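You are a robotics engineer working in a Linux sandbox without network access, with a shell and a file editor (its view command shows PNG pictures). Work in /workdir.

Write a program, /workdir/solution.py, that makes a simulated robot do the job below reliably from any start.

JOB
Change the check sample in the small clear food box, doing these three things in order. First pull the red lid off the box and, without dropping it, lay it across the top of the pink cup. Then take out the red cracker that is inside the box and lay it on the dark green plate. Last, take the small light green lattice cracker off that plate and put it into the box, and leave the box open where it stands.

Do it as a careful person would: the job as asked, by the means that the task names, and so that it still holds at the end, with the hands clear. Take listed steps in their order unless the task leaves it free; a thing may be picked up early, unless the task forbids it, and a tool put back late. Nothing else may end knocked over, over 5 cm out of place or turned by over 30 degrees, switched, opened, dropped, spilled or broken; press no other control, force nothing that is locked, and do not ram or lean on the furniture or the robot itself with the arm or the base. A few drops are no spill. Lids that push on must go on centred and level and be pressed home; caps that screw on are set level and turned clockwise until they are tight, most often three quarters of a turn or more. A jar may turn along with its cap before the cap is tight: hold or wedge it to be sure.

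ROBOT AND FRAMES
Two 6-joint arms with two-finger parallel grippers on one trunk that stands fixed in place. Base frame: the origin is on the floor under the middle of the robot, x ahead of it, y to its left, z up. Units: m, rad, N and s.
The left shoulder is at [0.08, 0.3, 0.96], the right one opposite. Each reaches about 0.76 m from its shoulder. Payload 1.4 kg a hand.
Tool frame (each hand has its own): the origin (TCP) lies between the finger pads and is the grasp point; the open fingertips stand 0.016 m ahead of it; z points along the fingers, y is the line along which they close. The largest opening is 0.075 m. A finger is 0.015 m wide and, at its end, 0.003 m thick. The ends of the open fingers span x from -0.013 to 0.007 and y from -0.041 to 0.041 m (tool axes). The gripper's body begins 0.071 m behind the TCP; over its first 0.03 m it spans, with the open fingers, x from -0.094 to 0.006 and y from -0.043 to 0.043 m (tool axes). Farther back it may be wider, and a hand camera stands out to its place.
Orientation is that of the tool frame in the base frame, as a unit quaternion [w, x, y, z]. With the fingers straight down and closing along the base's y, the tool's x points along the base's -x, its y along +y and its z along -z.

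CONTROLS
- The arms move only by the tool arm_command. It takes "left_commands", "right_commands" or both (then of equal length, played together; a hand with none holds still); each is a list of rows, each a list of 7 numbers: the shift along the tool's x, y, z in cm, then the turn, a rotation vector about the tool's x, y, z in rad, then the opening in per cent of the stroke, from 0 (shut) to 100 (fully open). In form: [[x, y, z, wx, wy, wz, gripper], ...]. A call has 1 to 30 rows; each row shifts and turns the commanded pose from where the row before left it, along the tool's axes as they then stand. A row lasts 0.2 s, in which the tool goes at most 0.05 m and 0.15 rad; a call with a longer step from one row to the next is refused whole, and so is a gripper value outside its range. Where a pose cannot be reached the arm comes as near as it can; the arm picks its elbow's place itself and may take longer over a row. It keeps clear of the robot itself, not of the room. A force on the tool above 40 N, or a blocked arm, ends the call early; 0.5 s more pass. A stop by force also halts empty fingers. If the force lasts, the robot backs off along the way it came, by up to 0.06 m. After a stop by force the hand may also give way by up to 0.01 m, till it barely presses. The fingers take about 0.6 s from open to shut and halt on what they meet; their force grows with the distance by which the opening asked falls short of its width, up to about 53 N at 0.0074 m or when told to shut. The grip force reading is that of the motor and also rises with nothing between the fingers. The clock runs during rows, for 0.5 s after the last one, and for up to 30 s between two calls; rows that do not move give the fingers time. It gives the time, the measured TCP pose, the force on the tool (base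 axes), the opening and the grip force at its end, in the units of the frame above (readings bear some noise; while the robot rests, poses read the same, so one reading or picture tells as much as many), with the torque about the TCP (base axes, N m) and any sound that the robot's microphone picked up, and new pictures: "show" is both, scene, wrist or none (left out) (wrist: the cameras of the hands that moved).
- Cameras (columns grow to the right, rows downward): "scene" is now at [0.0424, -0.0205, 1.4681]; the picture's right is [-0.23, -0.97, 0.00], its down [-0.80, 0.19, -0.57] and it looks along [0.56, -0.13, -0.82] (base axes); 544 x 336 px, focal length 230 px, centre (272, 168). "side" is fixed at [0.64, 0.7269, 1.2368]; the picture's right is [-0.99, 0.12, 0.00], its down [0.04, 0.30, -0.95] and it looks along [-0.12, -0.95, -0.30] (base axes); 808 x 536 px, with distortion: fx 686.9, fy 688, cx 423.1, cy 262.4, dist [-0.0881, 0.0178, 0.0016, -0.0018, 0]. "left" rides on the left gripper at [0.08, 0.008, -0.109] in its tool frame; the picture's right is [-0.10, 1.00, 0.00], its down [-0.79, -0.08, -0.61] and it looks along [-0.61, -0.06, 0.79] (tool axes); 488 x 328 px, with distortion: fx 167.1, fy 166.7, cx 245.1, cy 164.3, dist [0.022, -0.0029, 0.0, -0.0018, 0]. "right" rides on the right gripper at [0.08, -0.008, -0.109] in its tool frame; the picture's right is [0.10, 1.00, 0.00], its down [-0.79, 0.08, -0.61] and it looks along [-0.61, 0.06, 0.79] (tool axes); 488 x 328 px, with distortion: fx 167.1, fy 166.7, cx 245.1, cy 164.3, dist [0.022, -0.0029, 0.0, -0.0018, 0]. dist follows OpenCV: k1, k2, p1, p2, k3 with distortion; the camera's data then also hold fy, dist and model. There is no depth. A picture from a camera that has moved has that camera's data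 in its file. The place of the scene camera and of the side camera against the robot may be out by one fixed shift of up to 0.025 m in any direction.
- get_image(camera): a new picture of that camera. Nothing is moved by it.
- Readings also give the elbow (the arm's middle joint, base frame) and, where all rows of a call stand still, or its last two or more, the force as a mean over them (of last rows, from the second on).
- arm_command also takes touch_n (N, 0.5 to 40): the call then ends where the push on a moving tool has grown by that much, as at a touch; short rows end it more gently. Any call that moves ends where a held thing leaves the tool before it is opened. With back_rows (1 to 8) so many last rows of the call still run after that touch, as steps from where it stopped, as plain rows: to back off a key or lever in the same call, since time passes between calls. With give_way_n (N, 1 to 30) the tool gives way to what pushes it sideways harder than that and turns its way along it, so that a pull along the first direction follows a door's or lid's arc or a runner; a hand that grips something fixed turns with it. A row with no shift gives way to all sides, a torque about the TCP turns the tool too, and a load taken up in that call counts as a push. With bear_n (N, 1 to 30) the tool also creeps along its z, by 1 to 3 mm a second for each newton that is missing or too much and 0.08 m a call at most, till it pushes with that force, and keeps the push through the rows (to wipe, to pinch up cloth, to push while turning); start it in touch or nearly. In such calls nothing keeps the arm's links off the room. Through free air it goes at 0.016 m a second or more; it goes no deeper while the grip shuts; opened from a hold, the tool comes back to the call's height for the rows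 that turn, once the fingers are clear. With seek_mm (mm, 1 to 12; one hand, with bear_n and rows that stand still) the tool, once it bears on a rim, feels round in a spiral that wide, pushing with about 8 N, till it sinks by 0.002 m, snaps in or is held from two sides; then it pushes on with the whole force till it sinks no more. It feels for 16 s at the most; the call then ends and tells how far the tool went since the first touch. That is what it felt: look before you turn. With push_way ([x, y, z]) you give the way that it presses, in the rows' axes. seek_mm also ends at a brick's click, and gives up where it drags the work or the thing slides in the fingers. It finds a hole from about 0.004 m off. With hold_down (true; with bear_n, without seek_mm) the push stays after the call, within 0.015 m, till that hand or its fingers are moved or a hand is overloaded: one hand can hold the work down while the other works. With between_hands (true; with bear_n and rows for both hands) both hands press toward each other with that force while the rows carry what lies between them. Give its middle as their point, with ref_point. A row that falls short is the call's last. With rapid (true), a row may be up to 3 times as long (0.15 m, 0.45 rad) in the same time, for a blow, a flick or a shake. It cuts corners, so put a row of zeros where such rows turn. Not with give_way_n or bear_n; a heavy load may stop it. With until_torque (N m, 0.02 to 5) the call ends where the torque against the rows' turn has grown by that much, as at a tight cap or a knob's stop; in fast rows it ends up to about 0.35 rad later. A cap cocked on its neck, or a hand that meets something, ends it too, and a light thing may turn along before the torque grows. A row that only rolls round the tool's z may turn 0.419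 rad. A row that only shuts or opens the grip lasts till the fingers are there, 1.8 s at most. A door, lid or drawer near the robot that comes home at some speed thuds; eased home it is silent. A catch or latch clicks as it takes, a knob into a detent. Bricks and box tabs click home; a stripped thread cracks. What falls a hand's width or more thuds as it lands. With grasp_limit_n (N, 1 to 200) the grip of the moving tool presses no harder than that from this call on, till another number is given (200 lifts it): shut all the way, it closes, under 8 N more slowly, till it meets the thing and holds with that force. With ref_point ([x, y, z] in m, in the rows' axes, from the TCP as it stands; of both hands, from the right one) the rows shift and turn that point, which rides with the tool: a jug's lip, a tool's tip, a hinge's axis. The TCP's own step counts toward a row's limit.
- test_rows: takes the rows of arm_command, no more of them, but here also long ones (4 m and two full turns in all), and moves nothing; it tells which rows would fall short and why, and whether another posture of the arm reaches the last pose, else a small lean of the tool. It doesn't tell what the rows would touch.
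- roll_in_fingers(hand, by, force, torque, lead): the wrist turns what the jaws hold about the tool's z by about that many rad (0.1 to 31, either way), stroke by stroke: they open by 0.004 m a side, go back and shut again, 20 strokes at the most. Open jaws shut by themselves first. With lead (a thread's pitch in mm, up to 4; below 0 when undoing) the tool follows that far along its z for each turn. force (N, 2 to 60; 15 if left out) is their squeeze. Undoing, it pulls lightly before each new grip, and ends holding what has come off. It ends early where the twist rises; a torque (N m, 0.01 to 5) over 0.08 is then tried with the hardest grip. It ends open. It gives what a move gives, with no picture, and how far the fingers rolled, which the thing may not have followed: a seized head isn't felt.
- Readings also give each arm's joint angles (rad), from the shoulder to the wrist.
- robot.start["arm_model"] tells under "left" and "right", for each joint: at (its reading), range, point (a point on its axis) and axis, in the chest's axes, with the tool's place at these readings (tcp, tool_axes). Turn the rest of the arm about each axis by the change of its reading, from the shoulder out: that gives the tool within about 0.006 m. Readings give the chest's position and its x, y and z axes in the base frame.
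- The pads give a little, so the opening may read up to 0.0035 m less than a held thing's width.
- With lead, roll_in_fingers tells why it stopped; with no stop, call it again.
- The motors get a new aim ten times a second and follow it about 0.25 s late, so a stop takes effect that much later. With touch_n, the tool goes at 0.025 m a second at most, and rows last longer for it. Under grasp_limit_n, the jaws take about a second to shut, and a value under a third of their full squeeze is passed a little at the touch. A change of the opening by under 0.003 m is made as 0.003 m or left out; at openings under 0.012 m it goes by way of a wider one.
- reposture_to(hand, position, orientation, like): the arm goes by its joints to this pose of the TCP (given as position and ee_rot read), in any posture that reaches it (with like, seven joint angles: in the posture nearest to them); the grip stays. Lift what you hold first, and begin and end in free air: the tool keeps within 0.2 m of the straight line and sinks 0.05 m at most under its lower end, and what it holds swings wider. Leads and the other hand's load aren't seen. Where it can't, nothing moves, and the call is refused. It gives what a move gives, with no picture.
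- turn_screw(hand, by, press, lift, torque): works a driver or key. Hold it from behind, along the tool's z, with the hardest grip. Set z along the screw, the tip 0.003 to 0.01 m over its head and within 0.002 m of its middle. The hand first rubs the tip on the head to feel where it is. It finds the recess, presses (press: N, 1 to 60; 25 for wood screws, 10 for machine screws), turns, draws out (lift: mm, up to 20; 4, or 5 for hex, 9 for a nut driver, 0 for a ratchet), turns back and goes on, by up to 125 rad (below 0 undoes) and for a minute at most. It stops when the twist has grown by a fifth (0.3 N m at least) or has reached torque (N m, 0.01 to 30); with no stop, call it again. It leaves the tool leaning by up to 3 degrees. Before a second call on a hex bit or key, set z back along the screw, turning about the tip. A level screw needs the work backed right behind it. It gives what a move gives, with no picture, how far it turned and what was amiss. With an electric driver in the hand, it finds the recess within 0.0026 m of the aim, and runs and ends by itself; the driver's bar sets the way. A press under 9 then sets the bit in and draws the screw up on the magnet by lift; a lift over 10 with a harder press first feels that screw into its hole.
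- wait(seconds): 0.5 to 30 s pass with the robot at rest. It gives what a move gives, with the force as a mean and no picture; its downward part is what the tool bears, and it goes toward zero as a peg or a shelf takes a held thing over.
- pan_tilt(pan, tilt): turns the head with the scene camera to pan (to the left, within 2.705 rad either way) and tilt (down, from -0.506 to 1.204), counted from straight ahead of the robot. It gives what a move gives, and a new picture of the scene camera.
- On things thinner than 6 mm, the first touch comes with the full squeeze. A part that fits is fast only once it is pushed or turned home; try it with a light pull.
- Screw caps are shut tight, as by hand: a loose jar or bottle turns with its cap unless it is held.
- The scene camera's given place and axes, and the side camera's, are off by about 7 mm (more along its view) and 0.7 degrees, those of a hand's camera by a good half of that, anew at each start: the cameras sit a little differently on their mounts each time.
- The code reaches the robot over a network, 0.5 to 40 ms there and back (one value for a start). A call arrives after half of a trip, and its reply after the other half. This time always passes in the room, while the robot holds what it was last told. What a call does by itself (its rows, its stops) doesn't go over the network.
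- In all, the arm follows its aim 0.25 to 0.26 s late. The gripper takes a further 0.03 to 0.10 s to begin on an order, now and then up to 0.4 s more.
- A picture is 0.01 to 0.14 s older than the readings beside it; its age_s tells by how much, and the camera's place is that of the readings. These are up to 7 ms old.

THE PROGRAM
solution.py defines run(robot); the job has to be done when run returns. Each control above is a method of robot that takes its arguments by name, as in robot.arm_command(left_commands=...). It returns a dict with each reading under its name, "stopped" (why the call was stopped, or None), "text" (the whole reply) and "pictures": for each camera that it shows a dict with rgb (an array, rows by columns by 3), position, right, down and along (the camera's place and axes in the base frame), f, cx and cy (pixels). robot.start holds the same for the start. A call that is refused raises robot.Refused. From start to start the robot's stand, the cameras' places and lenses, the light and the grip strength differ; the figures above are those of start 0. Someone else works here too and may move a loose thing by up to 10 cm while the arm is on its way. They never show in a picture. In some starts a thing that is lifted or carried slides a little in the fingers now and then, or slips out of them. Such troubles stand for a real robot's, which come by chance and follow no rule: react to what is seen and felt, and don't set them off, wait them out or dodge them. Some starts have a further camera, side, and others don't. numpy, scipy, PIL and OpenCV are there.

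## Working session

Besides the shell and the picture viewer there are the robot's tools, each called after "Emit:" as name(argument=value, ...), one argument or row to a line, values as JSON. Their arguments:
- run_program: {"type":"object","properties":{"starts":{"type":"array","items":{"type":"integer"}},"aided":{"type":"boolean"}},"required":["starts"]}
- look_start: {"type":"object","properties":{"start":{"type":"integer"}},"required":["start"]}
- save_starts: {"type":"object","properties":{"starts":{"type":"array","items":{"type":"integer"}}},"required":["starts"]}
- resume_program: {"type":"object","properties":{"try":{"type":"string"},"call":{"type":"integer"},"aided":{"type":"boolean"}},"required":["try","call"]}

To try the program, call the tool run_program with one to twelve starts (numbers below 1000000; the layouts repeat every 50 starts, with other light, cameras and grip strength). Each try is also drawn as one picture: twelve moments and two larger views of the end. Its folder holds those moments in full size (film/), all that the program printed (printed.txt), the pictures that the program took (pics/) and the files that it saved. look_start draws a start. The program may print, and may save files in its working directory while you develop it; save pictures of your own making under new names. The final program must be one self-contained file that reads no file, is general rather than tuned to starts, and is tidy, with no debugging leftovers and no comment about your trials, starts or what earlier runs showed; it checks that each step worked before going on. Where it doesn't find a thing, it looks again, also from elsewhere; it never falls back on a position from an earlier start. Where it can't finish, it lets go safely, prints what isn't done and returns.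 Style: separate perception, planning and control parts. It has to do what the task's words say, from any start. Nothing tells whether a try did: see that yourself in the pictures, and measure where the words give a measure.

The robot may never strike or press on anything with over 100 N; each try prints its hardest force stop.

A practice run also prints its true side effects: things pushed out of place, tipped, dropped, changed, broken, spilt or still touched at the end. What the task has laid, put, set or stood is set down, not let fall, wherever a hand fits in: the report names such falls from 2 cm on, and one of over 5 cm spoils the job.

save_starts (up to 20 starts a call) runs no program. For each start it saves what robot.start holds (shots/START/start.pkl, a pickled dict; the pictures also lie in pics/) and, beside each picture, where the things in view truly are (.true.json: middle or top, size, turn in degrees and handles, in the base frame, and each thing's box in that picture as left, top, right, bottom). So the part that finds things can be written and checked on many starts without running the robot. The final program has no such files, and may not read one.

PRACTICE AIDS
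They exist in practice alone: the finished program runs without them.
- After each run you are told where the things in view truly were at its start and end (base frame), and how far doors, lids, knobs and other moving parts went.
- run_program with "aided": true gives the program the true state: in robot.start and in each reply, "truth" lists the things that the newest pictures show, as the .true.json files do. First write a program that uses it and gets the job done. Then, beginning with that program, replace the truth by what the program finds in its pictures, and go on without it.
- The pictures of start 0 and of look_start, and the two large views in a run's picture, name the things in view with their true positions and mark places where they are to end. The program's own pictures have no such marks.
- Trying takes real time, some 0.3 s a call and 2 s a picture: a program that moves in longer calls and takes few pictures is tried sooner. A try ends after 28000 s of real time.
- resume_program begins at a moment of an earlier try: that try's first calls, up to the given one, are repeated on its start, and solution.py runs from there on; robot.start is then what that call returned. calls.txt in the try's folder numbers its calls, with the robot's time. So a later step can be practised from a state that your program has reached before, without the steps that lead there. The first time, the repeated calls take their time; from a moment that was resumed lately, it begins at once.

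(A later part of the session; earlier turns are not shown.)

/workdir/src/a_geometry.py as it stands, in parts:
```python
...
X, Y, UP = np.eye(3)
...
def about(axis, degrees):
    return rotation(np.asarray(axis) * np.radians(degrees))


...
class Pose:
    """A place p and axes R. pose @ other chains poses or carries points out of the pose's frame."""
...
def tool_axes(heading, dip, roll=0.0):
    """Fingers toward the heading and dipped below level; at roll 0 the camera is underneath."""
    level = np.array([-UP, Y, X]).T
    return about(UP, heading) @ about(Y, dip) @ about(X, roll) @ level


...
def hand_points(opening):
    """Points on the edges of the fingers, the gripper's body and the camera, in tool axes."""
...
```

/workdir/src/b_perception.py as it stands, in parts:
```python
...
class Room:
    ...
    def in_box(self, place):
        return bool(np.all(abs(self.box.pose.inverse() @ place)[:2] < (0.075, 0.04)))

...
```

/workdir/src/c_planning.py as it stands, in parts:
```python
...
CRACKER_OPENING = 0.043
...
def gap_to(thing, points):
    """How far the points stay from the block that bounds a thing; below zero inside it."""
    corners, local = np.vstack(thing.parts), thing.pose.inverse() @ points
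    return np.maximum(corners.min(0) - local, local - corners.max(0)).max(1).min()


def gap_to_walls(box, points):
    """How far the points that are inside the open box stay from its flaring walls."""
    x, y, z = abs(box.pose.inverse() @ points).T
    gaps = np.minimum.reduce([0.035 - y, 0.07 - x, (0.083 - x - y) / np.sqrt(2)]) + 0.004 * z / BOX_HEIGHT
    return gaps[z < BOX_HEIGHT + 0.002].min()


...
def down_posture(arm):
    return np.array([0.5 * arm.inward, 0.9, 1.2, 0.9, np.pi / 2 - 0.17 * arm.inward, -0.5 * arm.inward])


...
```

```bash
cd /workdir && cat src/a_geometry.py src/d_control.py && cat src/z_dev.py && cat exp/m3.py && cat dev.sh tools/sub.py tools/brief.sh
```

```text
"""Change the check sample in the clear food box.

The box is too light to stay down when its lid is pulled, and only its very bottom is narrow
enough for the jaws. So the left hand lifts it a little by the edge of the lid, the right hand
takes it by the bottom, and the two pull. The right hand sets the box back, the left one lays the
lid on the cup, and then the crackers are exchanged.

Parts: geometry, shapes, perception, planning, control, and the steps of the job.
Lengths are in metres; angles are in degrees unless they belong to joints or rotation vectors.
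"""
from itertools import chain, product
from operator import itemgetter

import cv2
import numpy as np
from scipy.ndimage import map_coordinates
from scipy.optimize import least_squares
from scipy.spatial.transform import Rotation


class Trouble(Exception):
    """A step of the job could not be done."""


def require(condition, trouble):
    if not condition:
        raise Trouble(trouble)


# ------------------------------------------------------------------------------------ geometry

X, Y, UP = np.eye(3)


def rotation(vector):
    return Rotation.from_rotvec(vector).as_matrix()


def rotation_vector(matrix):
    return Rotation.from_matrix(matrix).as_rotvec()


def about(axis, degrees):
    return rotation(np.asarray(axis) * np.radians(degrees))


def length(vector):
    return float(np.linalg.norm(vector))


class Pose:
    """A place p and axes R. pose @ other chains poses or carries points out of the pose's frame."""

    def __init__(self, p=(0, 0, 0), R=np.eye(3)):
        self.p, self.R = np.array(p, float), np.array(R, float)

    def __matmul__(self, other):
        if isinstance(other, Pose):
            return Pose(self @ other.p, self.R @ other.R)
        return np.asarray(other, float) @ self.R.T + self.p

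    def inverse(self):
        return Pose(-self.R.T @ self.p, self.R.T)

    def shifted(self, shift):
        return Pose(self.p + shift, self.R)

    def turned(self, turn, pivot=None):
        pivot = self.p if pivot is None else pivot
        return Pose(pivot + turn @ (self.p - pivot), turn @ self.R)

    def nudged(self, step, pivot=None):
        """Turned by the rotation vector step[3:] about the pivot, then shifted by step[:3]."""
        return self.turned(rotation(step[3:]), pivot).shifted(step[:3])

    def step_to(self, other):
        return np.r_[other.p - self.p, rotation_vector(other.R @ self.R.T)]

    @property
    def yaw(self):
        return float(np.degrees(np.arctan2(self.R[1, 0], self.R[0, 0])))

    @property
    def lean(self):
        return float(np.degrees(np.arccos(min(1.0, self.R[2, 2]))))


def upright(place, yaw=0.0):
    return Pose(place, about(UP, yaw))


def tool_axes(heading, dip, roll=0.0):
    """Fingers toward the heading and dipped below level; at roll 0 the camera is underneath."""
    level = np.array([-UP, Y, X]).T
    return about(UP, heading) @ about(Y, dip) @ about(X, roll) @ level


# -------------------------------------------------------------------------------------- shapes

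LID_MIDDLE, LID_CEILING = 0.0595, 0.0615   # its rim and its inside, over the bottom of the shut box
BOX_HEIGHT, BOX_FLOOR = 0.061, 0.004
PLATE_RADIUS, PLATE_RIM, PLATE_FLOOR = 0.1, 0.02, 0.006
CUP_RADIUS, CUP_HEIGHT = 0.0363, 0.1
CRACKER_MIDDLE = 0.009                     # over what it lies on
STROKE = 0.075
FINGERTIP = np.array([0.0065, 0, 0.016])   # between the fingers' ends, on the camera's side
FINGERTIP_HEEL = np.array([-0.006, 0, 0.014])   # and on the other side


def ring(radius, z, count=32):
    angle = np.arange(count) * 2 * np.pi / count
    return np.c_[radius * np.cos(angle), radius * np.sin(angle), np.full(count, z)]


def rounded(half_length, half_width, radius, z):
    points = []
    for quarter, (sx, sy) in enumerate([(1, 1), (-1, 1), (-1, -1), (1, -1)]):
        for angle in (quarter + np.arange(4) / 3) * np.pi / 2:
            points.append([sx * (half_length - radius) + radius * np.cos(angle),
                           sy * (half_width - radius) + radius * np.sin(angle), z])
    return np.array(points)


def block(xs, ys, zs):
    return np.array([[x, y, z] for x in xs for y in ys for z in zs])


class Thing:
    """A coloured solid made of convex parts. Its covers hide its outline but add none."""

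    def __init__(self, name, colour, parts, covers=(), round_=True):
        self.name, self.colour, self.round = name, colour, round_
        self.parts, self.covers = parts, list(covers)
        self.pose = None


def make_lid():
    """The lid, with its origin where the middle of the shut box's bottom is."""
    body = np.vstack([rounded(0.0825, 0.0485, 0.025, 0.0515), rounded(0.0825, 0.0485, 0.025, 0.0665),
                      rounded(0.0815, 0.0475, 0.024, 0.0675)])
    flaps = [block((side * 0.082, side * 0.0845), (-0.027, 0.027), (0.0415, 0.0645))
             for side in (1, -1)]
    return Thing("red lid", "red", [body] + flaps, round_=False)


def make_box():
    walls = np.vstack([rounded(0.072, 0.037, 0.02, 0.001), rounded(0.076, 0.041, 0.021, 0.054)])
    flange = np.vstack([rounded(0.081, 0.045, 0.024, z) for z in (0.054, BOX_HEIGHT)])
    return Thing("clear box", "clear", [walls, flange], round_=False)


def make_cup():
    return Thing("pink cup", "pink", [np.vstack([ring(CUP_RADIUS, CUP_HEIGHT), ring(0.028, 0.002)])])


def make_plate():
    return Thing("green plate", "green", [np.vstack([ring(PLATE_RADIUS, PLATE_RIM, 48), ring(0.05, 0)])])


FINGER_CUTS = [(0.0140, -0.006, 0.0015), (0.0110, -0.008, 0.0025), (-0.013, -0.027, 0.0058),
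               (-0.060, -0.080, 0.028)]    # z along the finger, x of its sloped edge, thickness


def make_fingers(opening):
    def piece(cuts, side):
        return np.vstack([block((FINGERTIP[0], x), (side * opening / 2, side * (opening / 2 + t)), (z,))
                          for z, x, t in cuts])
    return Thing("fingers", "black", [piece(FINGER_CUTS[:3], side) for side in (-1, 1)],
                 covers=[piece(FINGER_CUTS[2:], side) for side in (-1, 1)])


def hand_points(opening):
    """Points on the edges of the fingers, the gripper's body and the camera, in tool axes."""
    cuts = np.array(FINGER_CUTS)[::-1].T
    z = np.linspace(cuts[0, 0], cuts[0, -1], 38)
    slope, thickness = np.interp(z, cuts[0], cuts[1]), np.interp(z, cuts[0], cuts[2])
    fingers = [np.c_[x, side * (opening / 2 + t), z] for side in (1, -1)
               for x, t in ((np.full_like(z, FINGERTIP[0]), thickness), (slope, 0.4 * thickness))]
    body = block(np.linspace(-0.094, 0.006, 11), np.linspace(-0.05, 0.05, 11), (-0.071, -0.086, -0.101))
    camera = block((0.065, 0.095), (-0.02, 0.02), (-0.095, -0.125))
    return np.vstack(fingers + [body, camera])


# ------------------------------------------------------------------------------------- control

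class Arm:
    """One arm. Goals are given in the room's frame; what its camera sees corrects its readings."""

    def __init__(self, robot, side):
        self.robot, self.side = robot, side
        self.inward = 1 if side == "right" else -1     # the way to the other arm, along y
        start = robot.start
        chest = Pose(start["chest position"], np.transpose(start["chest axes"]))
        self.links = Linkage(start["arm_model"][side], chest)
        self.shift, self.twist = np.zeros(3), np.eye(3)
        self.mount_shift, self.mount_support = np.zeros(3), 0.0
        self.last_look = None
        self.read(start)
        self.command = self.sensed
        self.jaws = self.width
        self.view_of(start["pictures"][side])

    def read(self, reply):
        w, *xyz = reply[self.side + "_ee_rot"]
        self.sensed = Pose(reply[self.side + "_position"], Rotation.from_quat([*xyz, w]).as_matrix())
        self.q = np.array(reply[self.side + "_joint angles"])[JOINTS]
        self.width = reply[self.side + "_width"]

    @property
    def pose(self):
        return Pose(self.sensed.p + self.shift, self.twist @ self.sensed.R)

    def as_read(self, goal):
        return Pose(goal.p - self.shift, self.twist.T @ goal.R)

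    def correct(self, step):
        self.shift = self.shift + step[:3]
        self.twist = rotation(step[3:]) @ self.twist

    def forget(self):
        """In another posture the readings are off in another way."""
        self.shift, self.twist = self.shift / 2, rotation(rotation_vector(self.twist) / 2)
        self.last_look = None

    def holds(self, openings):
        return self.jaws == 0 and openings[0] < self.width < openings[1]

    def solve(self, goal, near):
        return self.links.solve(self.as_read(goal), near)

    def freedom(self, goal, near):
        return self.links.freedom(self.as_read(goal), near)

    def view_of(self, picture):
        """A view from the hand's camera, whose place on the hand is checked against the fingers."""
        view = View(picture)
        mount = view.pose = self.sensed.inverse() @ view.pose
        if self.mount_support < 0.9 and self.width > STROKE - 0.0005:
            shift, support = find_own_fingers(view, self.width)
            if support > self.mount_support:
                self.mount_shift, self.mount_support = -shift, support
        view.pose = self.pose @ mount.shifted(self.mount_shift)
        return view

    def view(self):
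        return self.view_of(self.robot.get_image(camera=self.side)["pictures"][self.side])

    def doubt(self):
        """How far the hand may be from where it is thought to be; it grows as the joints turn."""
        share = 1.0 if self.last_look is None else min(1.0, 0.25 + length(self.q - self.last_look))
        return share * leeway(xy=0.012, z=0.012, lean=3, yaw=3)

    def aim(self):
        return self.links.solve(self.command, self.q, 0.0)[0]

    def aim_for(self, goal):
        """The commanded angles that bring the joints to the goal against their friction."""
        error = self.solve(goal, self.q)[0] - self.q
        lead, way = self.aim() - self.q, np.sign(error)
        pushing = error + way * np.clip(way * lead, 0.7 * STICTION, 0.03)
        return self.q + np.where(abs(error) > 0.2 * STICTION, pushing, 0.8 * lead)

    def rows_to(self, aim, count):
        """Rows that ease the command to the given angles."""
        start, rows = self.aim(), []
        for share in (1 - np.cos(np.pi * np.arange(1, count + 1) / count)) / 2:
            pose = self.links.pose(start + share * (self.links.within(aim, 0.015) - start))
            step = self.command.inverse() @ pose
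            rows.append([*map(float, 100 * step.p), *map(float, rotation_vector(step.R)), self.percent()])
            self.command = pose
        return rows

    def percent(self):
        return float(np.clip(100 * self.jaws / STROKE, 0, 100))

    def move(self, goal, speed=1.0):
        stop = drive({self: self.aim_for(goal)}, speed)["stopped"] or ""
        require("left the tool" not in stop, f"the {self.side} hand has lost what it held")
        require(not stop, f"the {self.side} hand has met something")

    def settle(self, goal, tolerance=0.0015, speed=1.0):
        """Moves to the goal and corrects till the readings agree with it."""
        reachable = self.links.pose(self.solve(goal, self.q)[0])
        for _ in range(7):
            miss = self.sensed.step_to(reachable)
            if length(miss[:3]) < tolerance and length(miss[3:]) < 0.02:
                break
            self.move(goal, speed)

    def swing(self, goal, posture):
        """A long move through free air, into the posture nearest to the given one."""
        q, _ = self.links.solve(self.as_read(goal), posture, 0.05)
        for _ in range(2):
            reply = drive({self: q})
            if not reply["stopped"]:
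                return
        raise Trouble(f"the {self.side} arm is held up")

    def set_jaws(self, opening, force=200):
        self.jaws = opening
        rows = [[0, 0, 0, 0, 0, 0, self.percent()]] * 3
        self.read(self.robot.arm_command(**{self.side + "_commands": rows}, grasp_limit_n=force))


def drive(aims, speed=1.0):
    """Takes one or both arms together to the commanded angles given for each."""
    count = 3
    for arm, aim in aims.items():
        start = arm.aim()
        way = [arm.links.pose(start + share * (aim - start)) for share in np.linspace(0, 1, 5)]
        steps = [4 * a.step_to(b) for a, b in zip(way, way[1:])]
        rows = max(max(length(step[:3]) / 0.022, length(step[3:]) / 0.085) for step in steps)
        count = max(count, int(np.ceil(rows / speed)))
    commands = {arm.side + "_commands": arm.rows_to(aim, count) for arm, aim in aims.items()}
    robot = next(iter(aims)).robot
    for first in range(0, count, 30):
        reply = robot.arm_command(**{name: rows[first:first + 30] for name, rows in commands.items()})
        cut_short = [arm for arm in aims
                     if reply["stopped"] or arm.side + " hand out of reach" in reply["text"]]
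        for arm in aims:
            arm.read(reply)
            if arm in cut_short:
                arm.command = arm.sensed
        if cut_short:
            break
    return reply


# ---- development harness (not part of the final program)
import pickle, os, functools
np.set_printoptions(precision=1, suppress=True, linewidth=200)
_say = print
def log(*a):
    with open('log.txt', 'a') as f: _say(*a, file=f)
def print(*a): _say(*a); log('PRINT', *a)
class Spy:
    def __init__(s, robot): s.r = robot; s.n = 0; s.truth = {}; s.start = robot.start; s.Refused = robot.Refused; s.t = 0; s.note(robot.start)
    def note(s, r):
        for t in r.get('truth') or []:
            n = t['name']
            if n == 'cracker': n = 'red' if max(t['size']) > 0.0295 else 'green'
            s.truth[n] = t
        s.t = r.get('time_s', s.t)
        if r.get('stopped'): log('   stopped =', r['stopped'])
        for l in r['text'].split('\n'):
            if any(k in l for k in ('reach', 'stopped', 'heard')): log(f'   ![{s.n}]', l[:170])
    def __getattr__(s, k):
        def f(**kw):
            r = getattr(s.r, k)(**kw); s.n += 1; s.note(r); return r
        return f
SPY = None
def mm(v): return np.asarray(v) * 1e3
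def tru(*names):
    return ' '.join(f"{n}*{np.round(mm(t['centre'])).astype(int)} y{t['yaw']:.0f} t{t['tilt']}" for n in names for t in [SPY.truth.get(n)] if t)
def wrap(cls, name, after):
    f = getattr(cls, name)
    @functools.wraps(f)
    def g(self, *a, **k):
        n = SPY.n; r = f(self, *a, **k); after(self, r, n, *a, **k); return r
    setattr(cls, name, g)
def overlay(v, items, name, sc=2):
    im = cv2.resize(v.rgb[..., ::-1].astype(np.uint8), None, fx=sc, fy=sc, interpolation=cv2.INTER_CUBIC)
    for th, pose in items:
        if pose is None: continue
        pts, px, n = outline(v, v.pose, th, pose)
        if not len(px): continue
        for p, k in zip(px, find_edges(v, th.colour, px, n, 2)):
            if abs(p).max() < 2000: cv2.circle(im, tuple(int(x) for x in (p + .5) * sc), 1, (255, 255, 0) if abs(k) < 1.2 else (255, 0, 255), -1)
    cv2.imwrite(name, im)
def _look(j, r, n, arm, *a, **k):
    R = j.room
    overlay(r, [(t, t.pose) for t in (R.lid, R.cup, R.plate, R.box)] + [(make_fingers(h.width), h.pose) for h in (j.left, j.right)], f'o{SPY.n:03d}.jpg')
    L = R.lid.pose; head = f"[{SPY.n}] look {arm.side[0]} err {mm(arm.shift)} {np.degrees(rotation_vector(arm.twist))} seen {''.join(sorted(t.name.split()[1][0] for t in R.seen))}"
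    if R.box in R.landmarks: log(head, f"box {mm(R.box.pose.p)} y{R.box.pose.yaw:.1f} plate {mm(R.plate.pose.p[:2])} tip {mm(arm.pose @ [0,0,0.014])} {tru('food box')}")
    else: log(head, f"lid {mm(L @ [0,0,LID_MIDDLE])} y{L.yaw:.1f} t{L.lean:.1f} tip {mm(L.inverse() @ arm.pose @ FINGERTIP)} cup {mm(R.cup.pose.p[:2])} {tru('lid')}")
def _settle(arm, r, n, goal, *a, **k):
    m = goal.step_to(arm.pose); log(f"[{SPY.n}] settle {arm.side[0]} n{SPY.n-n} miss {mm(m[:3])} {np.degrees(m[3:])} q {np.round(arm.q,2).tolist()}")
def _jaws(arm, r, n, *a, **k): log(f"[{SPY.n}] jaws {arm.side[0]} {arm.width}")
def _sight(j, r, n, *a, **k): log('      sight', 'tip', mm(j.room.lid.pose.inverse() @ j.left.pose @ FINGERTIP))
def _spot(j, r, n, view, c, *a): log('      spot', c, r, mm(j.places[c]), tru(c))
wrap(Workplace, 'look', _look); wrap(LidWork, 'take_left_bearings', lambda j, r, n, *a, **k: _look(j, r, n, j.left)); wrap(Arm, 'settle', _settle); wrap(Arm, 'set_jaws', _jaws); wrap(LidWork, 'sight_left_fingers', _sight); wrap(CrackerWork, 'notice', _spot)
_se = seen_elsewhere
def seen_elsewhere(view, thing):
    pose, score = search(view, thing, thing.pose, 0.112, 0.008); log('      elsewhere', mm(pose.p - thing.pose.p), round(score, 2), 'near', round(search(view, thing, thing.pose, 0.024, 0.008)[1], 2))
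    return _se(view, thing)
_drive = drive
def drive(aims, speed=1.0):
    r = _drive(aims, speed)
    if len(aims) == 2 and speed == 0.3:
        a, b = aims; log('      pull', mm(b.sensed.p - a.sensed.p), mm([length(h.command.p - h.sensed.p) for h in aims]))
    return r
class _Pk(pickle.Pickler):
    def persistent_id(s, o):
        if isinstance(o, Spy): return 'spy'
        if isinstance(o, type) and o.__name__ in globals() and globals()[o.__name__] is o and o.__module__ == Arm.__module__: return o.__name__
class _Un(pickle.Unpickler):
    def persistent_load(s, k): return SPY if k == 'spy' else globals()[k]
class Until(BaseException): pass
STEPS = [(Workplace, 'find_things')] + [(LidWork, n) for n in 'pinch_lid lift_box clasp_box pull_lid peel_lid set_box_back bring_lid_to_cup lay_lid regroup put_down let_go'.split()] + [(CrackerWork, n) for n in 'take_out_red put_in_green check_all let_go'.split()]
ALL = {}
for _c in (Workplace, LidWork, CrackerWork): wrap(_c, '__init__', lambda j, r, n, *a: ALL.__setitem__(type(j).__name__, j))
BEFORE, SKIP = {}, []
def _step(cls, name):
    f = getattr(cls, name)
    def g(self, *a, **k):
        if SKIP:
            if name != SKIP[0]: return
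            SKIP.clear()
        if name == UNTIL: raise Until
        log(f'== {name} call {SPY.n} t {SPY.t}')
        if not os.path.exists(name + '.pkl'): _Pk(open(name + '.pkl', 'wb')).dump((ALL, SPY.n))
        if name in BEFORE: BEFORE.pop(name)(self)
        r = f(self, *a, **k)
        if SPY.truth and PEEK:
            SPY.get_image(camera='scene'); log('   ', tru('lid', 'food box', 'red', 'green', 'plastic cup', 'side plate'))
        return r
    setattr(cls, name, g)
for _c, _n in STEPS: _step(_c, _n)
_run = run
def run(robot):
    global SPY
    SPY = Spy(robot)
    if RESUME:
        saved, SPY.n = _Un(open(f'/workdir/runs/{RESUME[0]}/{RESUME[1]}.pkl', 'rb')).load()
        ALL.update(saved); SKIP.append(RESUME[1])
        for c in (Workplace, LidWork, CrackerWork):
            c.__new__ = staticmethod(lambda cls, *a: saved[cls.__name__]); c.__init__ = lambda *a: None
        SPY.start = dict(robot.start); SPY.start.setdefault('head pan, tilt', [-0.227, 0.965])
    try: _run(SPY)
    except Until: pass
    log('end call', SPY.n, 't', SPY.t)

# emulated cracker slips on the way
_lay, _done, _rng = CrackerWork.lay, set(), None
def _lay2(j, colour):
    global _rng
    _rng = _rng or np.random.default_rng(int(SPY.start['pictures']['scene']['rgb'].sum()) % 100000)
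    if colour not in _done:
        _done.add(colour); h = j.hand
        goal = drawn_back(plan_reach(h, j.goal(colour), j.room), HOVER)
        share = _rng.uniform(0.05, 0.75) if colour == 'red' else _rng.uniform(0.25, 0.95)
        h.move(h.pose.nudged(share * h.pose.step_to(goal)), 0.7)
        h.set_jaws(0.04); h.set_jaws(0, CRACKER_FORCE); SPY.get_image(camera='scene')
        log('   SLIP', colour, round(share, 2), mm(h.pose.p), tru(colour))
    return _lay(j, colour)
CrackerWork.lay = _lay2
#!/bin/sh
# dev.sh RESUME UNTIL PEEK [extra file]
cd /workdir; cat src/[a-e]_*.py src/z_dev.py $4 > solution.py
echo "RESUME=${1:-None}; UNTIL='${2:-}'; PEEK=${3:-1}" >> solution.py
python3 -m py_compile solution.py
def sub(p, pairs):
    p='/workdir/src/'+p
    s=open(p).read()
    for a,b in pairs:
        assert s.count(a)==1, (p, a, s.count(a))
        s=s.replace(a,b)
    open(p,'w').write(s)
#!/bin/sh
# brief.sh RUN : one short block per start
for d in /workdir/runs/$1_start*; do echo "--- $(basename $d)"; grep -h "PRINT\|stopped =\|^end\|  True \|  False " $d/log.txt | cut -c1-150; done
```

```bash
cd /workdir && cat src/b_perception.py && python3 tools/cover.py
```

```text
# ---------------------------------------------------------------------------------- perception

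def leeway(xy=0.0, z=0.0, lean=0.0, yaw=0.0):
    """How far a pose is expected to be off, as spreads of its six parts."""
    return np.r_[xy, xy, z, np.radians([lean, lean, yaw])]


FIXED = leeway()


class View:
    """A picture, the pose of its camera, and for each colour how much a pixel speaks for it."""

    def __init__(self, picture):
        u, _, v = np.linalg.svd(np.c_[picture["right"], picture["down"], picture["along"]])
        self.pose = Pose(picture["position"], u @ v)
        self.focal = np.array([picture["f"], picture.get("fy", picture["f"])])
        self.centre = np.array([picture["cx"], picture["cy"]]) - 0.5
        self.distortion = np.array(picture.get("dist", np.zeros(5)), float)
        self.rgb = picture["rgb"].astype(np.float32)
        self.smooth = cv2.GaussianBlur(self.rgb, (0, 0), 0.7) + 4
        warm = np.log(self.smooth[..., 0] / self.smooth[..., 1])
        blue = np.log(self.smooth[..., 2] / self.smooth[..., 1])
        value = self.smooth.max(2)
        tint = warm + 0.8 * blue     # alike for wood, walls and greys, whatever the light
        plain = (abs(tint) < 0.3) & (value > 40) & (value < 240)
        self.tint = tint - (np.median(tint[plain]) if plain.any() else 0)
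        depth = warm - 1.8 * blue
        red, green = (self.tint > 0.5) & (depth > 0.85), self.tint < -0.55
        hand = (value < 66) & (np.ptp(self.smooth, axis=2) < 22) & (abs(self.tint) < 0.3)
        evidence = {"red": red, "pink": (self.tint > 0.28) & (depth < 0.8), "green": green,
                    "black": -1.8 * np.log(value),
                    "clear": 6 * (blue - warm)}      # clear plastic pales the wood behind it
        hidden = {"red": hand, "pink": hand | red, "green": hand | red, "black": np.zeros_like(hand),
                  "clear": hand | (abs(self.tint) > 0.2)}
        self.evidence = {colour: image.astype(np.float32) for colour, image in evidence.items()}
        self.hidden = {colour: image.astype(np.float32) for colour, image in hidden.items()}

    def project(self, points):
        """Pixels of points that are given in the camera's frame."""
        depth = np.maximum(points[..., 2], 1e-3)
        x, y = points[..., 0] / depth, points[..., 1] / depth
        k1, k2, p1, p2, _ = self.distortion
        r2 = np.minimum(x * x + y * y, 5)
        bend = 1 + k1 * r2 + k2 * r2 * r2
        return np.stack([x * bend + 2 * p1 * x * y + p2 * (r2 + 2 * x * x),
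                         y * bend + 2 * p2 * x * y + p1 * (r2 + 2 * y * y)], -1) * self.focal + self.centre

    def on_level(self, pixels, height):
        """Where the rays through the pixels meet a level plane."""
        flat = (np.asarray(pixels, float).reshape(-1, 1, 2) - self.centre) / self.focal
        flat = cv2.undistortPoints(flat, np.eye(3), self.distortion)[:, 0]
        rays = np.c_[flat, np.ones(len(flat))] @ self.pose.R.T
        return self.pose.p + rays * ((height - self.pose.p[2]) / np.minimum(rays[:, 2:], -1e-3))

    def shows(self, pixels):
        return np.all((pixels > 1) & (pixels < np.array(self.rgb.shape[1::-1]) - 2), -1)

    def blobs(self, mask, least):
        """The pixels of each connected patch of a mask, largest first."""
        count, labels, stats, _ = cv2.connectedComponentsWithStats(mask.astype(np.uint8))
        order = sorted(range(1, count), key=lambda k: -stats[k, cv2.CC_STAT_AREA])
        return [np.argwhere(labels == k)[:, ::-1] for k in order if stats[k, cv2.CC_STAT_AREA] >= least]


def sample(image, pixels):
    return map_coordinates(image, [pixels[..., 1], pixels[..., 0]], order=1, mode="nearest")


def outline(view, camera, thing, pose, spacing=2.5):
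    """Points of a thing (in its own frame) on its silhouette, their pixels and outward normals."""
    seen_from = camera.inverse() @ pose
    flat = lambda points: (100 * points[:, :2] / points[:, 2:]).astype(np.float32)
    solids = [solid[(seen_from @ solid)[:, 2] > 0.015] for solid in thing.parts + thing.covers]
    loops = {k: solid[cv2.convexHull(flat(seen_from @ solid), returnPoints=False).ravel()]
             for k, solid in enumerate(solids) if len(solid) > 3}
    points, ways = [np.zeros((0, 3))], [np.zeros((0, 3))]
    for k in range(len(thing.parts)):
        if k not in loops:
            continue
        loop = np.vstack([loops[k], loops[k][:1]])
        corners = view.project(seen_from @ loop)
        lengths = np.linalg.norm(np.diff(np.clip(corners, -50, 650), axis=0), axis=1) + 1e-6
        if len(solids[k]) < len(thing.parts[k]):      # cut off near the camera: that edge is not its own
            depth = (seen_from @ loop)[:, 2]
            lengths[np.maximum(depth[1:], depth[:-1]) < 0.05] = 1e-6
        run = np.r_[0, np.cumsum(lengths)]
        at = np.arange(0.5, run[-1], max(spacing, run[-1] / 200))
        edge = np.searchsorted(run, at) - 1
        way = loop[edge + 1] - loop[edge]
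        here = loop[edge] + way * ((at - run[edge]) / lengths[edge])[:, None]
        others = [flat(seen_from @ other) for m, other in loops.items() if m != k]
        bare = [all(cv2.pointPolygonTest(other, tuple(spot), True) < -0.5 for other in others)
                for spot in flat(seen_from @ here).tolist()]
        points.append(here[bare])
        ways.append(way[bare])
    points, ways = np.vstack(points), np.vstack(ways)
    pixels = view.project(seen_from @ points)
    along = view.project(seen_from @ (points + 1e-3 * ways)) - pixels
    along /= np.linalg.norm(along, axis=1, keepdims=True) + 1e-12
    return points, pixels, np.c_[along[:, 1], -along[:, 0]]


def in_sight(view, colour, pixels, margin):
    """Which points of an outline are in the picture, with nothing in front on either side."""
    hidden = view.hidden[colour]
    return view.shows(pixels) & (sample(hidden, pixels - margin) + sample(hidden, pixels + margin) < 0.5)


def find_edges(view, colour, pixels, normals, reach):
    """How far along each normal the colour ends; NaN where it doesn't, or where that is hidden."""
    offsets = np.arange(-reach - 3, reach + 3.1, 0.5)
    lines = pixels[:, None] + offsets[:, None] * normals[:, None]
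    evidence = sample(view.evidence[colour], lines)
    fall = np.zeros_like(evidence)
    for k in (1, 2, 3):
        fall[:, 6:-6] += (evidence[:, 6 - k:-6 - k] - evidence[:, 6 + k:k - 6]) / 3
    shown = view.shows(lines)
    edge = fall > (0.3 if colour == "clear" else 0.55)
    edge &= (fall >= np.roll(fall, 1, 1)) & (fall >= np.roll(fall, -1, 1))
    edge &= np.roll(shown, 5, 1) & np.roll(shown, -5, 1)
    edge &= in_sight(view, colour, lines, 2.5 * normals[:, None])
    nearest = np.clip(np.where(edge, abs(offsets), np.inf).argmin(1), 6, len(offsets) - 7)
    across = lines[np.arange(len(lines))[:, None], nearest[:, None] + np.arange(-5, 6)]
    layers = [view.evidence[colour]] if colour == "clear" else np.moveaxis(view.rgb, 2, 0)
    profile = np.stack([sample(layer, across) for layer in layers], -1)
    profile -= profile[:, -2:].mean(1, keepdims=True)
    inside = profile[:, :2].mean(1, keepdims=True)
    share = (profile * inside).sum(2) / ((inside ** 2).sum(2) + 1e-6)
    return np.where(edge.any(1), offsets[nearest] - 2.75 + 0.5 * np.clip(share, 0, 1).sum(1), np.nan)


def search(view, thing, pose, radius, step, yaws=(0,), axes=(X, Y)):
    """The pose on a grid round the given one at which the outline parts the colour best.

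    Returns it with the share of the outline that does; hidden parts count little.
    """
    ticks = np.arange(-round(radius / step), round(radius / step) + 1) * step
    shifts = np.array([a * axes[0] + b * axes[1] for a in ticks for b in ticks])
    best = (pose, 0.0)
    for yaw in yaws:
        turned = pose.turned(about(UP, yaw))
        points, _, normals = outline(view, view.pose, thing, turned)
        if len(points) < 8:
            continue
        every = max(1, len(points) // 60)
        points, normals = points[::every], normals[::every]
        seen = view.pose.inverse() @ (turned @ points + shifts[:, None])
        pixels = view.project(seen)
        margin = (1.5 + 0.7 * step * view.focal[0] / np.maximum(seen[..., 2:], 0.03)) * normals
        evidence, visible = view.evidence[thing.colour], in_sight(view, thing.colour, pixels, margin)
        fall = sample(evidence, pixels - margin) - sample(evidence, pixels + margin)
        score = (np.clip(fall, 0, 1) * visible).mean(1) / (0.5 + 0.5 * visible.mean(1))
        rank = score - 0.02 * np.linalg.norm(shifts, axis=1) / radius - 1e-4 * abs(yaw)
        if rank.max() > best[1]:
            best = (turned.shifted(shifts[rank.argmax()]), float(rank.max()))
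    return best


class Guess:
    """A thing in a fit: its expected pose, its leeway, and afterwards how well it was seen."""

    def __init__(self, thing, leeway_, start=None, needed=0.25):
        self.thing, self.leeway, self.needed = thing, leeway_, needed
        self.expected = thing.pose
        self.pose = thing.pose if start is None else start
        self.support = 0.0


def fit(view, guesses, camera_leeway=FIXED, pivot=None, reaches=(12, 6, 3, 2)):
    """Moves the camera and the things till their outlines lie on the picture's edges.

    Returns the camera's correction, as a step about the pivot.
    """
    spread = np.concatenate([camera_leeway] + [g.leeway for g in guesses])
    free = np.flatnonzero(spread)
    steps = np.concatenate([np.zeros(6)] + [g.expected.step_to(g.pose) for g in guesses])

    def poses(steps):
        return view.pose.nudged(steps[:6], pivot), [g.expected.nudged(s) for g, s in
                                                    zip(guesses, steps[6:].reshape(-1, 6))]

    def misfits(steps):
        camera, placed = poses(steps)
        return [((view.project(camera.inverse() @ pose @ points) - pixels) * normals).sum(1)
                for pose, (points, pixels, normals, _) in zip(placed, marks)]

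    for reach in reaches:
        camera, placed = poses(steps)
        marks = []
        for guess, pose in zip(guesses, placed):
            points, pixels, normals = outline(view, camera, guess.thing, pose)
            offsets = find_edges(view, guess.thing.colour, pixels, normals, reach)
            found = np.isfinite(offsets)
            marks.append((points[found], (pixels + offsets[:, None] * normals)[found], normals[found],
                          max(25, in_sight(view, guess.thing.colour, pixels, 2.5 * normals).sum())))
        for _ in range(4):
            misfit = np.concatenate(misfits(steps))
            slopes = np.stack([np.concatenate(misfits(steps + 1e-5 * unit)) - misfit
                               for unit in np.eye(len(steps))[free]], 1) / 1e-5
            weighted = slopes.T / (1 + (misfit / max(0.5, reach / 4)) ** 2)
            strain = np.where(free < 6, 0, steps[free] / spread[free])
            prior = 2 / spread[free] ** 2 / (1 + (strain / 2) ** 2)
            steps[free] -= np.linalg.solve(weighted @ slopes + np.diag(prior),
                                           weighted @ misfit + prior * steps[free])
    for guess, pose, misfit, mark in zip(guesses, poses(steps)[1], misfits(steps), marks):
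        guess.pose, guess.support = pose, float((abs(misfit) < 1.2).sum() / mark[3])
    view.pose = view.pose.nudged(steps[:6], pivot)
    return steps[:6]


def find_own_fingers(view, opening):
    """For a view in tool axes: how far the fingers lie from their due place, and how well seen."""
    fingers = make_fingers(opening)
    fingers.pose = Pose()
    start, _ = search(view, fingers, fingers.pose, 0.012, 0.0015, axes=view.pose.R.T[:2])
    guess = Guess(fingers, leeway(xy=0.006, z=0.006), start)
    fit(view, [guess], reaches=(4, 3, 2))
    return guess.pose.p, guess.support


def find_other_fingers(view, tool, opening, radius):
    """The shift that puts the other hand's fingers where they are seen at the lid, or None."""
    fingers = make_fingers(opening)
    fingers.pose = tool
    start, _ = search(view, fingers, tool, radius, 0.0015)
    guess = Guess(fingers, leeway(xy=radius, z=0.002), start)
    fit(view, [guess], reaches=(4, 3, 2))
    return guess.pose.p - tool.p if guess.support > 0.5 else None


def seen_elsewhere(view, thing):
    """Whether the view clearly shows the thing away from where it is thought to be."""
    near, far = (search(view, thing, thing.pose, radius, 0.008)[1] for radius in (0.024, 0.112))
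    return far > max(0.55, near + 0.25)


def survey(view, lid, cup, plate):
    """Finds the three things and the height of their table in a picture from the head."""
    patches = view.blobs(view.evidence["green"] > 0, 300)
    if not patches:
        return False
    below = view.pose.p[2] - 1
    rim = view.on_level(patches[0], below)[:, :2].astype(np.float32)
    table = view.pose.p[2] - PLATE_RADIUS / cv2.minEnclosingCircle(rim)[1] - PLATE_RIM
    guesses = []
    for thing in (plate, lid, cup):
        middle = thing.parts[0][:, 2].mean()
        best = (None, 0.0)
        for patch in view.blobs(view.evidence[thing.colour] > 0, 60)[:5]:
            place = view.on_level(patch.mean(0), table + middle)[0] - middle * UP
            if guesses and length(place - guesses[0].pose.p) > 0.5:
                continue
            yaws = (0,) if thing.round else range(-90, 90, 10)
            best = max(best, search(view, thing, upright(place), 0.03, 0.006, yaws), key=itemgetter(1))
        if best[1] < 0.5:
            return False
        thing.pose = best[0]
        guesses.append(Guess(thing, leeway(xy=0.05, yaw=0 if thing.round else 20)))
    rise = fit(view, guesses, leeway(z=0.05), reaches=(6, 3, 2))[:3]
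    for guess in guesses:
        guess.thing.pose = guess.pose.shifted(-rise)
    return min(g.support for g in guesses) > 0.45


def disc(size):
    return cv2.getStructuringElement(cv2.MORPH_ELLIPSE, (size, size))


def cracker_masks(view, colour):
    """Pixels that may belong to the cracker. On the plate, the green one is told by its light bars."""
    if colour == "red":
        return [view.tint > least + 2 / view.smooth.max(2) for least in (0.11, 0.3)]
    light = view.smooth[..., 1] + 10
    bars = light > 1.13 * cv2.morphologyEx(light, cv2.MORPH_OPEN, disc(11))
    return [view.tint < -0.11 - 2 / view.smooth.max(2), bars & (view.tint < -0.3)]


def find_crackers(view, colour, floor_under):
    """The places on the table, the plate or the box's floor where such a cracker is seen to lie."""
    places = []
    for mask in cracker_masks(view, colour):
        mask = cv2.morphologyEx(mask.astype(np.uint8), cv2.MORPH_OPEN, np.ones((2, 2), np.uint8))
        for patch in view.blobs(cv2.morphologyEx(mask, cv2.MORPH_CLOSE, disc(5)), 20):
            if len(patch) > 4000 or not view.shows(patch).all():
                continue
            hull = cv2.convexHull(patch.astype(np.float32))[:, 0] - 0.5
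            place = view.on_level(hull.mean(0), floor_under(view.pose.p))[0]
            rim = view.on_level(hull, floor_under(place) + CRACKER_MIDDLE)
            ray = (rim.mean(0) - view.pose.p) / length(rim.mean(0) - view.pose.p)
            across = np.cross(ray, UP) / length(np.cross(ray, UP))
            along = np.cross(UP, across)
            width, depth = np.ptp(rim @ across), np.ptp(rim @ along) * -ray[2]
            if 0.02 < width < 0.04 and 0.012 < depth < 0.04 and len(patch) > 0.55 * cv2.contourArea(hull):
                middle = sum(axis * ((rim @ axis).min() + (rim @ axis).max()) / 2 for axis in (across, along))
                if all(length(middle[:2] - other[:2]) > 0.02 for other in places):
                    places.append(middle + floor_under(middle) * UP)
    return places


class Room:
    """What is known of the things on the table, kept up to date from the cameras."""

    def __init__(self):
        self.lid, self.box, self.cup, self.plate = make_lid(), make_box(), make_cup(), make_plate()
        self.landmarks = [self.lid, self.plate, self.cup]     # what stands still and can be seen
        self.seen = set()

    @property
    def table(self):
        return self.plate.pose.p[2]

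    @property
    def box_middle(self):
        return self.box.pose.p + BOX_FLOOR * UP

    @property
    def plate_middle(self):
        return self.plate.pose.p + PLATE_FLOOR * UP

    def in_box(self, place):
        return bool(np.all(abs(self.box.pose.inverse() @ place)[:2] < (0.075, 0.04)))

    def on_plate(self, place, margin=0.0):
        return length((place - self.plate.pose.p)[:2]) < PLATE_RADIUS - margin

    def near_work(self, place):
        """Whether a cracker can have got to the place: the plate, the box, or the table round the box."""
        return self.on_plate(place) or length(place - self.box_middle) < 0.16

    def floor_under(self, place):
        if self.on_plate(place):
            radii, heights = (0.02, 0.055, PLATE_RADIUS), (PLATE_FLOOR, 0.009, PLATE_RIM)
            return self.table + np.interp(length((place - self.plate.pose.p)[:2]), radii, heights)
        return self.table + (BOX_FLOOR if self.in_box(place) else 0)

    def update(self, view, camera_leeway, pivot, lid_leeway=None):
        """Fits the camera and the things in view to one another; returns the camera's correction.

        A lid that is being carried takes part with the leeway given for it.
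        """
        guesses = [guess for guess in (self.locate(view, thing) for thing in self.landmarks) if guess]
        if lid_leeway is not None:
            start, score = search(view, self.lid, self.lid.pose, 0.032, 0.008, (-8, 0, 8))
            guesses += [Guess(self.lid, lid_leeway, start)] * (score > 0.15)
        step = fit(view, guesses, camera_leeway, pivot) if guesses else None
        self.seen = {guess.thing for guess in guesses if guess.support > guess.needed}
        for guess in guesses:
            if guess.thing in self.seen:
                guess.thing.pose = guess.pose
        return step if self.seen else np.zeros(6)

    @staticmethod
    def locate(view, thing):
        """A guess at where a thing stands: near its last place, or farther off if it was moved."""
        start, score = search(view, thing, thing.pose, 0.032, 0.008, (0,) if thing.round else (-8, 0, 8))
        if score < 0.7:
            yaws = (0,) if thing.round else range(-40, 41, 10)
            elsewhere, better = search(view, thing, thing.pose, 0.128, 0.008, yaws)
            if better > max(0.55, score + 0.15):
                return Guess(thing, leeway(xy=0.1, yaw=0 if thing.round else 30), elsewhere, 0.6)
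        if score > 0.4:
            return Guess(thing, leeway(xy=0.004, yaw=0 if thing.round else 4), start)
        return Guess(thing, FIXED) if score > 0.2 else None

    def take_bearings(self, view, camera_leeway, pivot, things, radius):
        """Fits the camera alone to things whose poses are known; returns its correction or None."""
        first, shift = things[0], np.zeros(3)
        if radius:
            shift = first.pose.p - search(view, first, first.pose, radius, radius / 6)[0].p
        view.pose = view.pose.shifted(shift)
        guesses = [Guess(thing, FIXED) for thing in things]
        step = fit(view, guesses, camera_leeway, pivot + shift, (16, 10, 6, 4, 3, 2))
        return step + np.r_[shift, 0, 0, 0] if guesses[0].support > 0.3 else None

    def shift_all(self, shift):
        for thing in self.landmarks:
            thing.pose = thing.pose.shifted(shift)
0.5 0.08
      --      l -0.29/ -10 l -0.08/  -2 l  0.15/   7 l  0.02/   3 l -0.09/   3 l -0.23/  -7
      --           --      l -0.02/  -0 l  0.18/  12 l  0.13/   7 l  0.02/   3 l -0.23/  -7
      --           --      l -0.09/  -1 l  0.06/   6 l -0.02/   4 l -0.13/  -1 l -0.25/  -6
0.5 0.03
      --      l -0.29/ -10 l -0.08/  -2 l  0.11/   7 l  0.02/   3 l -0.09/   3 l -0.23/  -7
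      --           --      r -0.02/  -0 l  0.18/  12 r  0.13/   7 l  0.02/   3 l -0.23/  -7
      --           --      l -0.09/  -1 l  0.06/   6 l -0.02/   4 l -0.13/  -1 l -0.25/  -6
0.45 0.03
      --      l -0.29/ -10 l -0.08/  -2 l  0.15/   7 l  0.02/   3 l -0.09/   3 l -0.23/  -7
      --           --      r -0.02/  -0 r  0.18/  12 r  0.13/   7 l  0.02/   3 l -0.23/  -7
      --      r -0.29/ -10 r -0.08/  -2 r  0.15/   7 r  0.02/   3 r -0.09/   3 r -0.23/  -7
0.41 0.08
      --      l -0.29/ -10 l -0.08/  -2 l  0.15/   7 l  0.02/   3 l -0.09/   3 l -0.23/  -7
      --           --      r -0.02/  -0 r  0.18/  12 r  0.13/   7 l  0.02/   3 l -0.23/  -7
      --      r -0.29/ -10 r -0.08/  -2 r  0.14/   7 r  0.02/   3 r -0.09/   3 r -0.25/  -7
0.1353876306897118
```

```bash
cd /workdir && cp -r src exp/src_v5 && cat > exp/p_reach.py <<'EOF'
def rate_reach(arm, place, room):
    """The best pose of a hand with its fingertips round a place on some floor, and its merit."""
    inside, hand = room.in_box(place), hand_points(CRACKER_OPENING)
    heading = 90 * arm.inward + room.box.pose.yaw if inside else 75 * arm.inward
    turns = (0, -10, -20, 10, -60, -75, -90) if inside else (0, -20, 20, -40, -60)
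    asides = (0, 0.004, -0.004, 0.007, -0.007)
    options = []
    for turn, dip, lean, aside in product(turns, range(86, 49, -4), (0, 7, 14, -7, -14), asides):
        toward = heading + turn * arm.inward
        axes = about(about(UP, toward) @ X, -lean * arm.inward) @ tool_axes(toward, dip)
        pose = Pose(place + 0.003 * UP + about(UP, toward) @ X * aside - 0.014 * axes[:, 2], axes)
        points = pose @ hand
        gap = min(gap_to_walls(room.box, points) if inside else gap_to(room.box, points),
                  gap_to(room.lid, points) - 0.005, gap_to(room.cup, points) - 0.005)
        cost = 0.003 * abs(lean) + 0.0005 * abs(turn) + 0.002 * abs(dip - 70) + 12 * abs(aside)
        options.append((pose, 25 * min(gap, 0.007) - cost, (turn, dip, lean, aside)))
    best = (None, -np.inf)
    for pose, merit, what in sorted(options, key=itemgetter(1), reverse=True):
        if merit < max(best[1], -0.3):
            break
        freedom = arm.freedom(pose, down_posture(arm))
        if freedom > -0.02:
            pose.what = what
            best = max(best, (pose, merit + 0.5 * min(0, freedom - 0.2)), key=itemgetter(1))
    return best
EOF
sed -i 's|row+=.*$|row+="      --     " if best[0] is None else (f" {best[2].side[0]}{best[1]:6.2f}/{1e3*gap(best[0],room):3.0f} "+ ",".join(str(int(v if abs(v)>=1 else v*1e3)) for v in getattr(best[0],"what",()))).ljust(27)|' tools/cover.py && python3 tools/cover.py exp/p_reach.py
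```

```text
0.5 0.08
 l -0.25/ -6 -20,86,-14,0   l -0.18/  1 -10,86,-14,4   l -0.02/  2 -10,86,-7,0    l  0.15/  7 0,82,0,0       l  0.02/  3 0,82,14,0      l -0.09/  1 10,86,14,4     l -0.22/ -5 10,86,14,0    
 l -0.24/ -7 0,74,-14,0     l -0.02/  2 -10,74,-14,0   l  0.10/  5 -10,74,-7,0    l  0.18/ 12 0,70,0,0       l  0.13/  7 0,70,14,0      l -0.01/  2 10,78,14,0     l -0.23/ -7 0,74,14,0     
 l -0.26/ -7 0,70,-14,-4    l -0.14/ -0 -10,70,-14,-7  l -0.01/  4 -10,66,-7,-7   l  0.06/  6 0,66,0,-7      l -0.01/  4 10,66,7,-7     l -0.14/ -0 10,70,14,-7    l -0.26/ -7 0,70,14,-4    
0.5 0.03
 r -0.32/ -9 -10,70,-14,0   r -0.16/ -3 -20,70,-14,-4  r -0.01/  4 -10,66,-7,-7   l  0.11/  7 0,82,0,0       l  0.02/  3 0,82,14,0      l -0.09/  1 10,86,14,4     l -0.22/ -5 10,86,14,0    
 l -0.27/ -8 -10,74,-14,0   l -0.11/  3 -10,70,-14,7   l  0.10/  5 -10,74,-7,0    l  0.18/ 12 0,70,0,0       r  0.13/  7 0,70,14,0      l -0.01/  2 10,78,14,0     l -0.23/ -7 0,74,14,0     
 l -0.28/ -9 -10,70,-14,0   l -0.16/ -3 -20,70,-14,-4  l -0.01/  4 -10,66,-7,-7   l  0.06/  6 0,66,0,-7      l -0.02/  4 0,66,7,-7      l -0.14/ -0 10,70,14,-7    l -0.26/ -7 0,70,14,-4    
0.45 0.03
 l -0.22/ -5 -10,86,-14,0   l -0.10/  1 -10,86,-14,4   l -0.01/  3 0,82,-14,0     l  0.15/  7 0,82,0,0       l  0.02/  3 0,82,14,0      l -0.09/  1 10,86,14,4     l -0.22/ -5 10,86,14,0    
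 l -0.23/ -7 0,74,-14,0     l -0.01/  2 -10,78,-14,0   r  0.13/  7 0,70,-14,0     r  0.18/ 12 0,70,0,0       r  0.13/  7 0,70,14,0      r -0.01/  2 10,78,14,0     l -0.23/ -7 0,74,14,0     
 r -0.24/ -5 -10,82,-14,4   l -0.14/ -0 -10,70,-14,-7  l -0.01/  4 -10,66,-7,-7   r  0.15/  7 0,82,0,0       r  0.02/  3 0,82,14,0      r -0.09/  1 10,86,14,4     r -0.22/ -5 10,86,14,0    
0.41 0.08
 l -0.22/ -5 -10,86,-14,0   l -0.09/  1 -10,86,-14,4   l  0.02/  3 0,82,-14,0     l  0.15/  7 0,82,0,0       l  0.02/  3 0,82,14,0      l -0.09/  1 10,86,14,4     l -0.22/ -5 10,86,14,0    
 l -0.23/ -7 0,74,-14,0     l -0.01/  2 -10,78,-14,0   r  0.13/  7 0,70,-14,0     r  0.18/ 12 0,70,0,0       r  0.13/  7 0,70,14,0      l -0.01/  2 10,78,14,0     l -0.23/ -7 0,74,14,0     
 l -0.26/ -7 0,70,-14,-4    l -0.14/ -0 -10,70,-14,-7  l -0.01/  4 -10,66,-7,-7   r  0.14/  7 0,82,0,0       r  0.02/  3 0,82,14,0      r -0.09/  1 10,86,14,4     r -0.22/ -5 10,86,14,0    
0.3648350877421243
```

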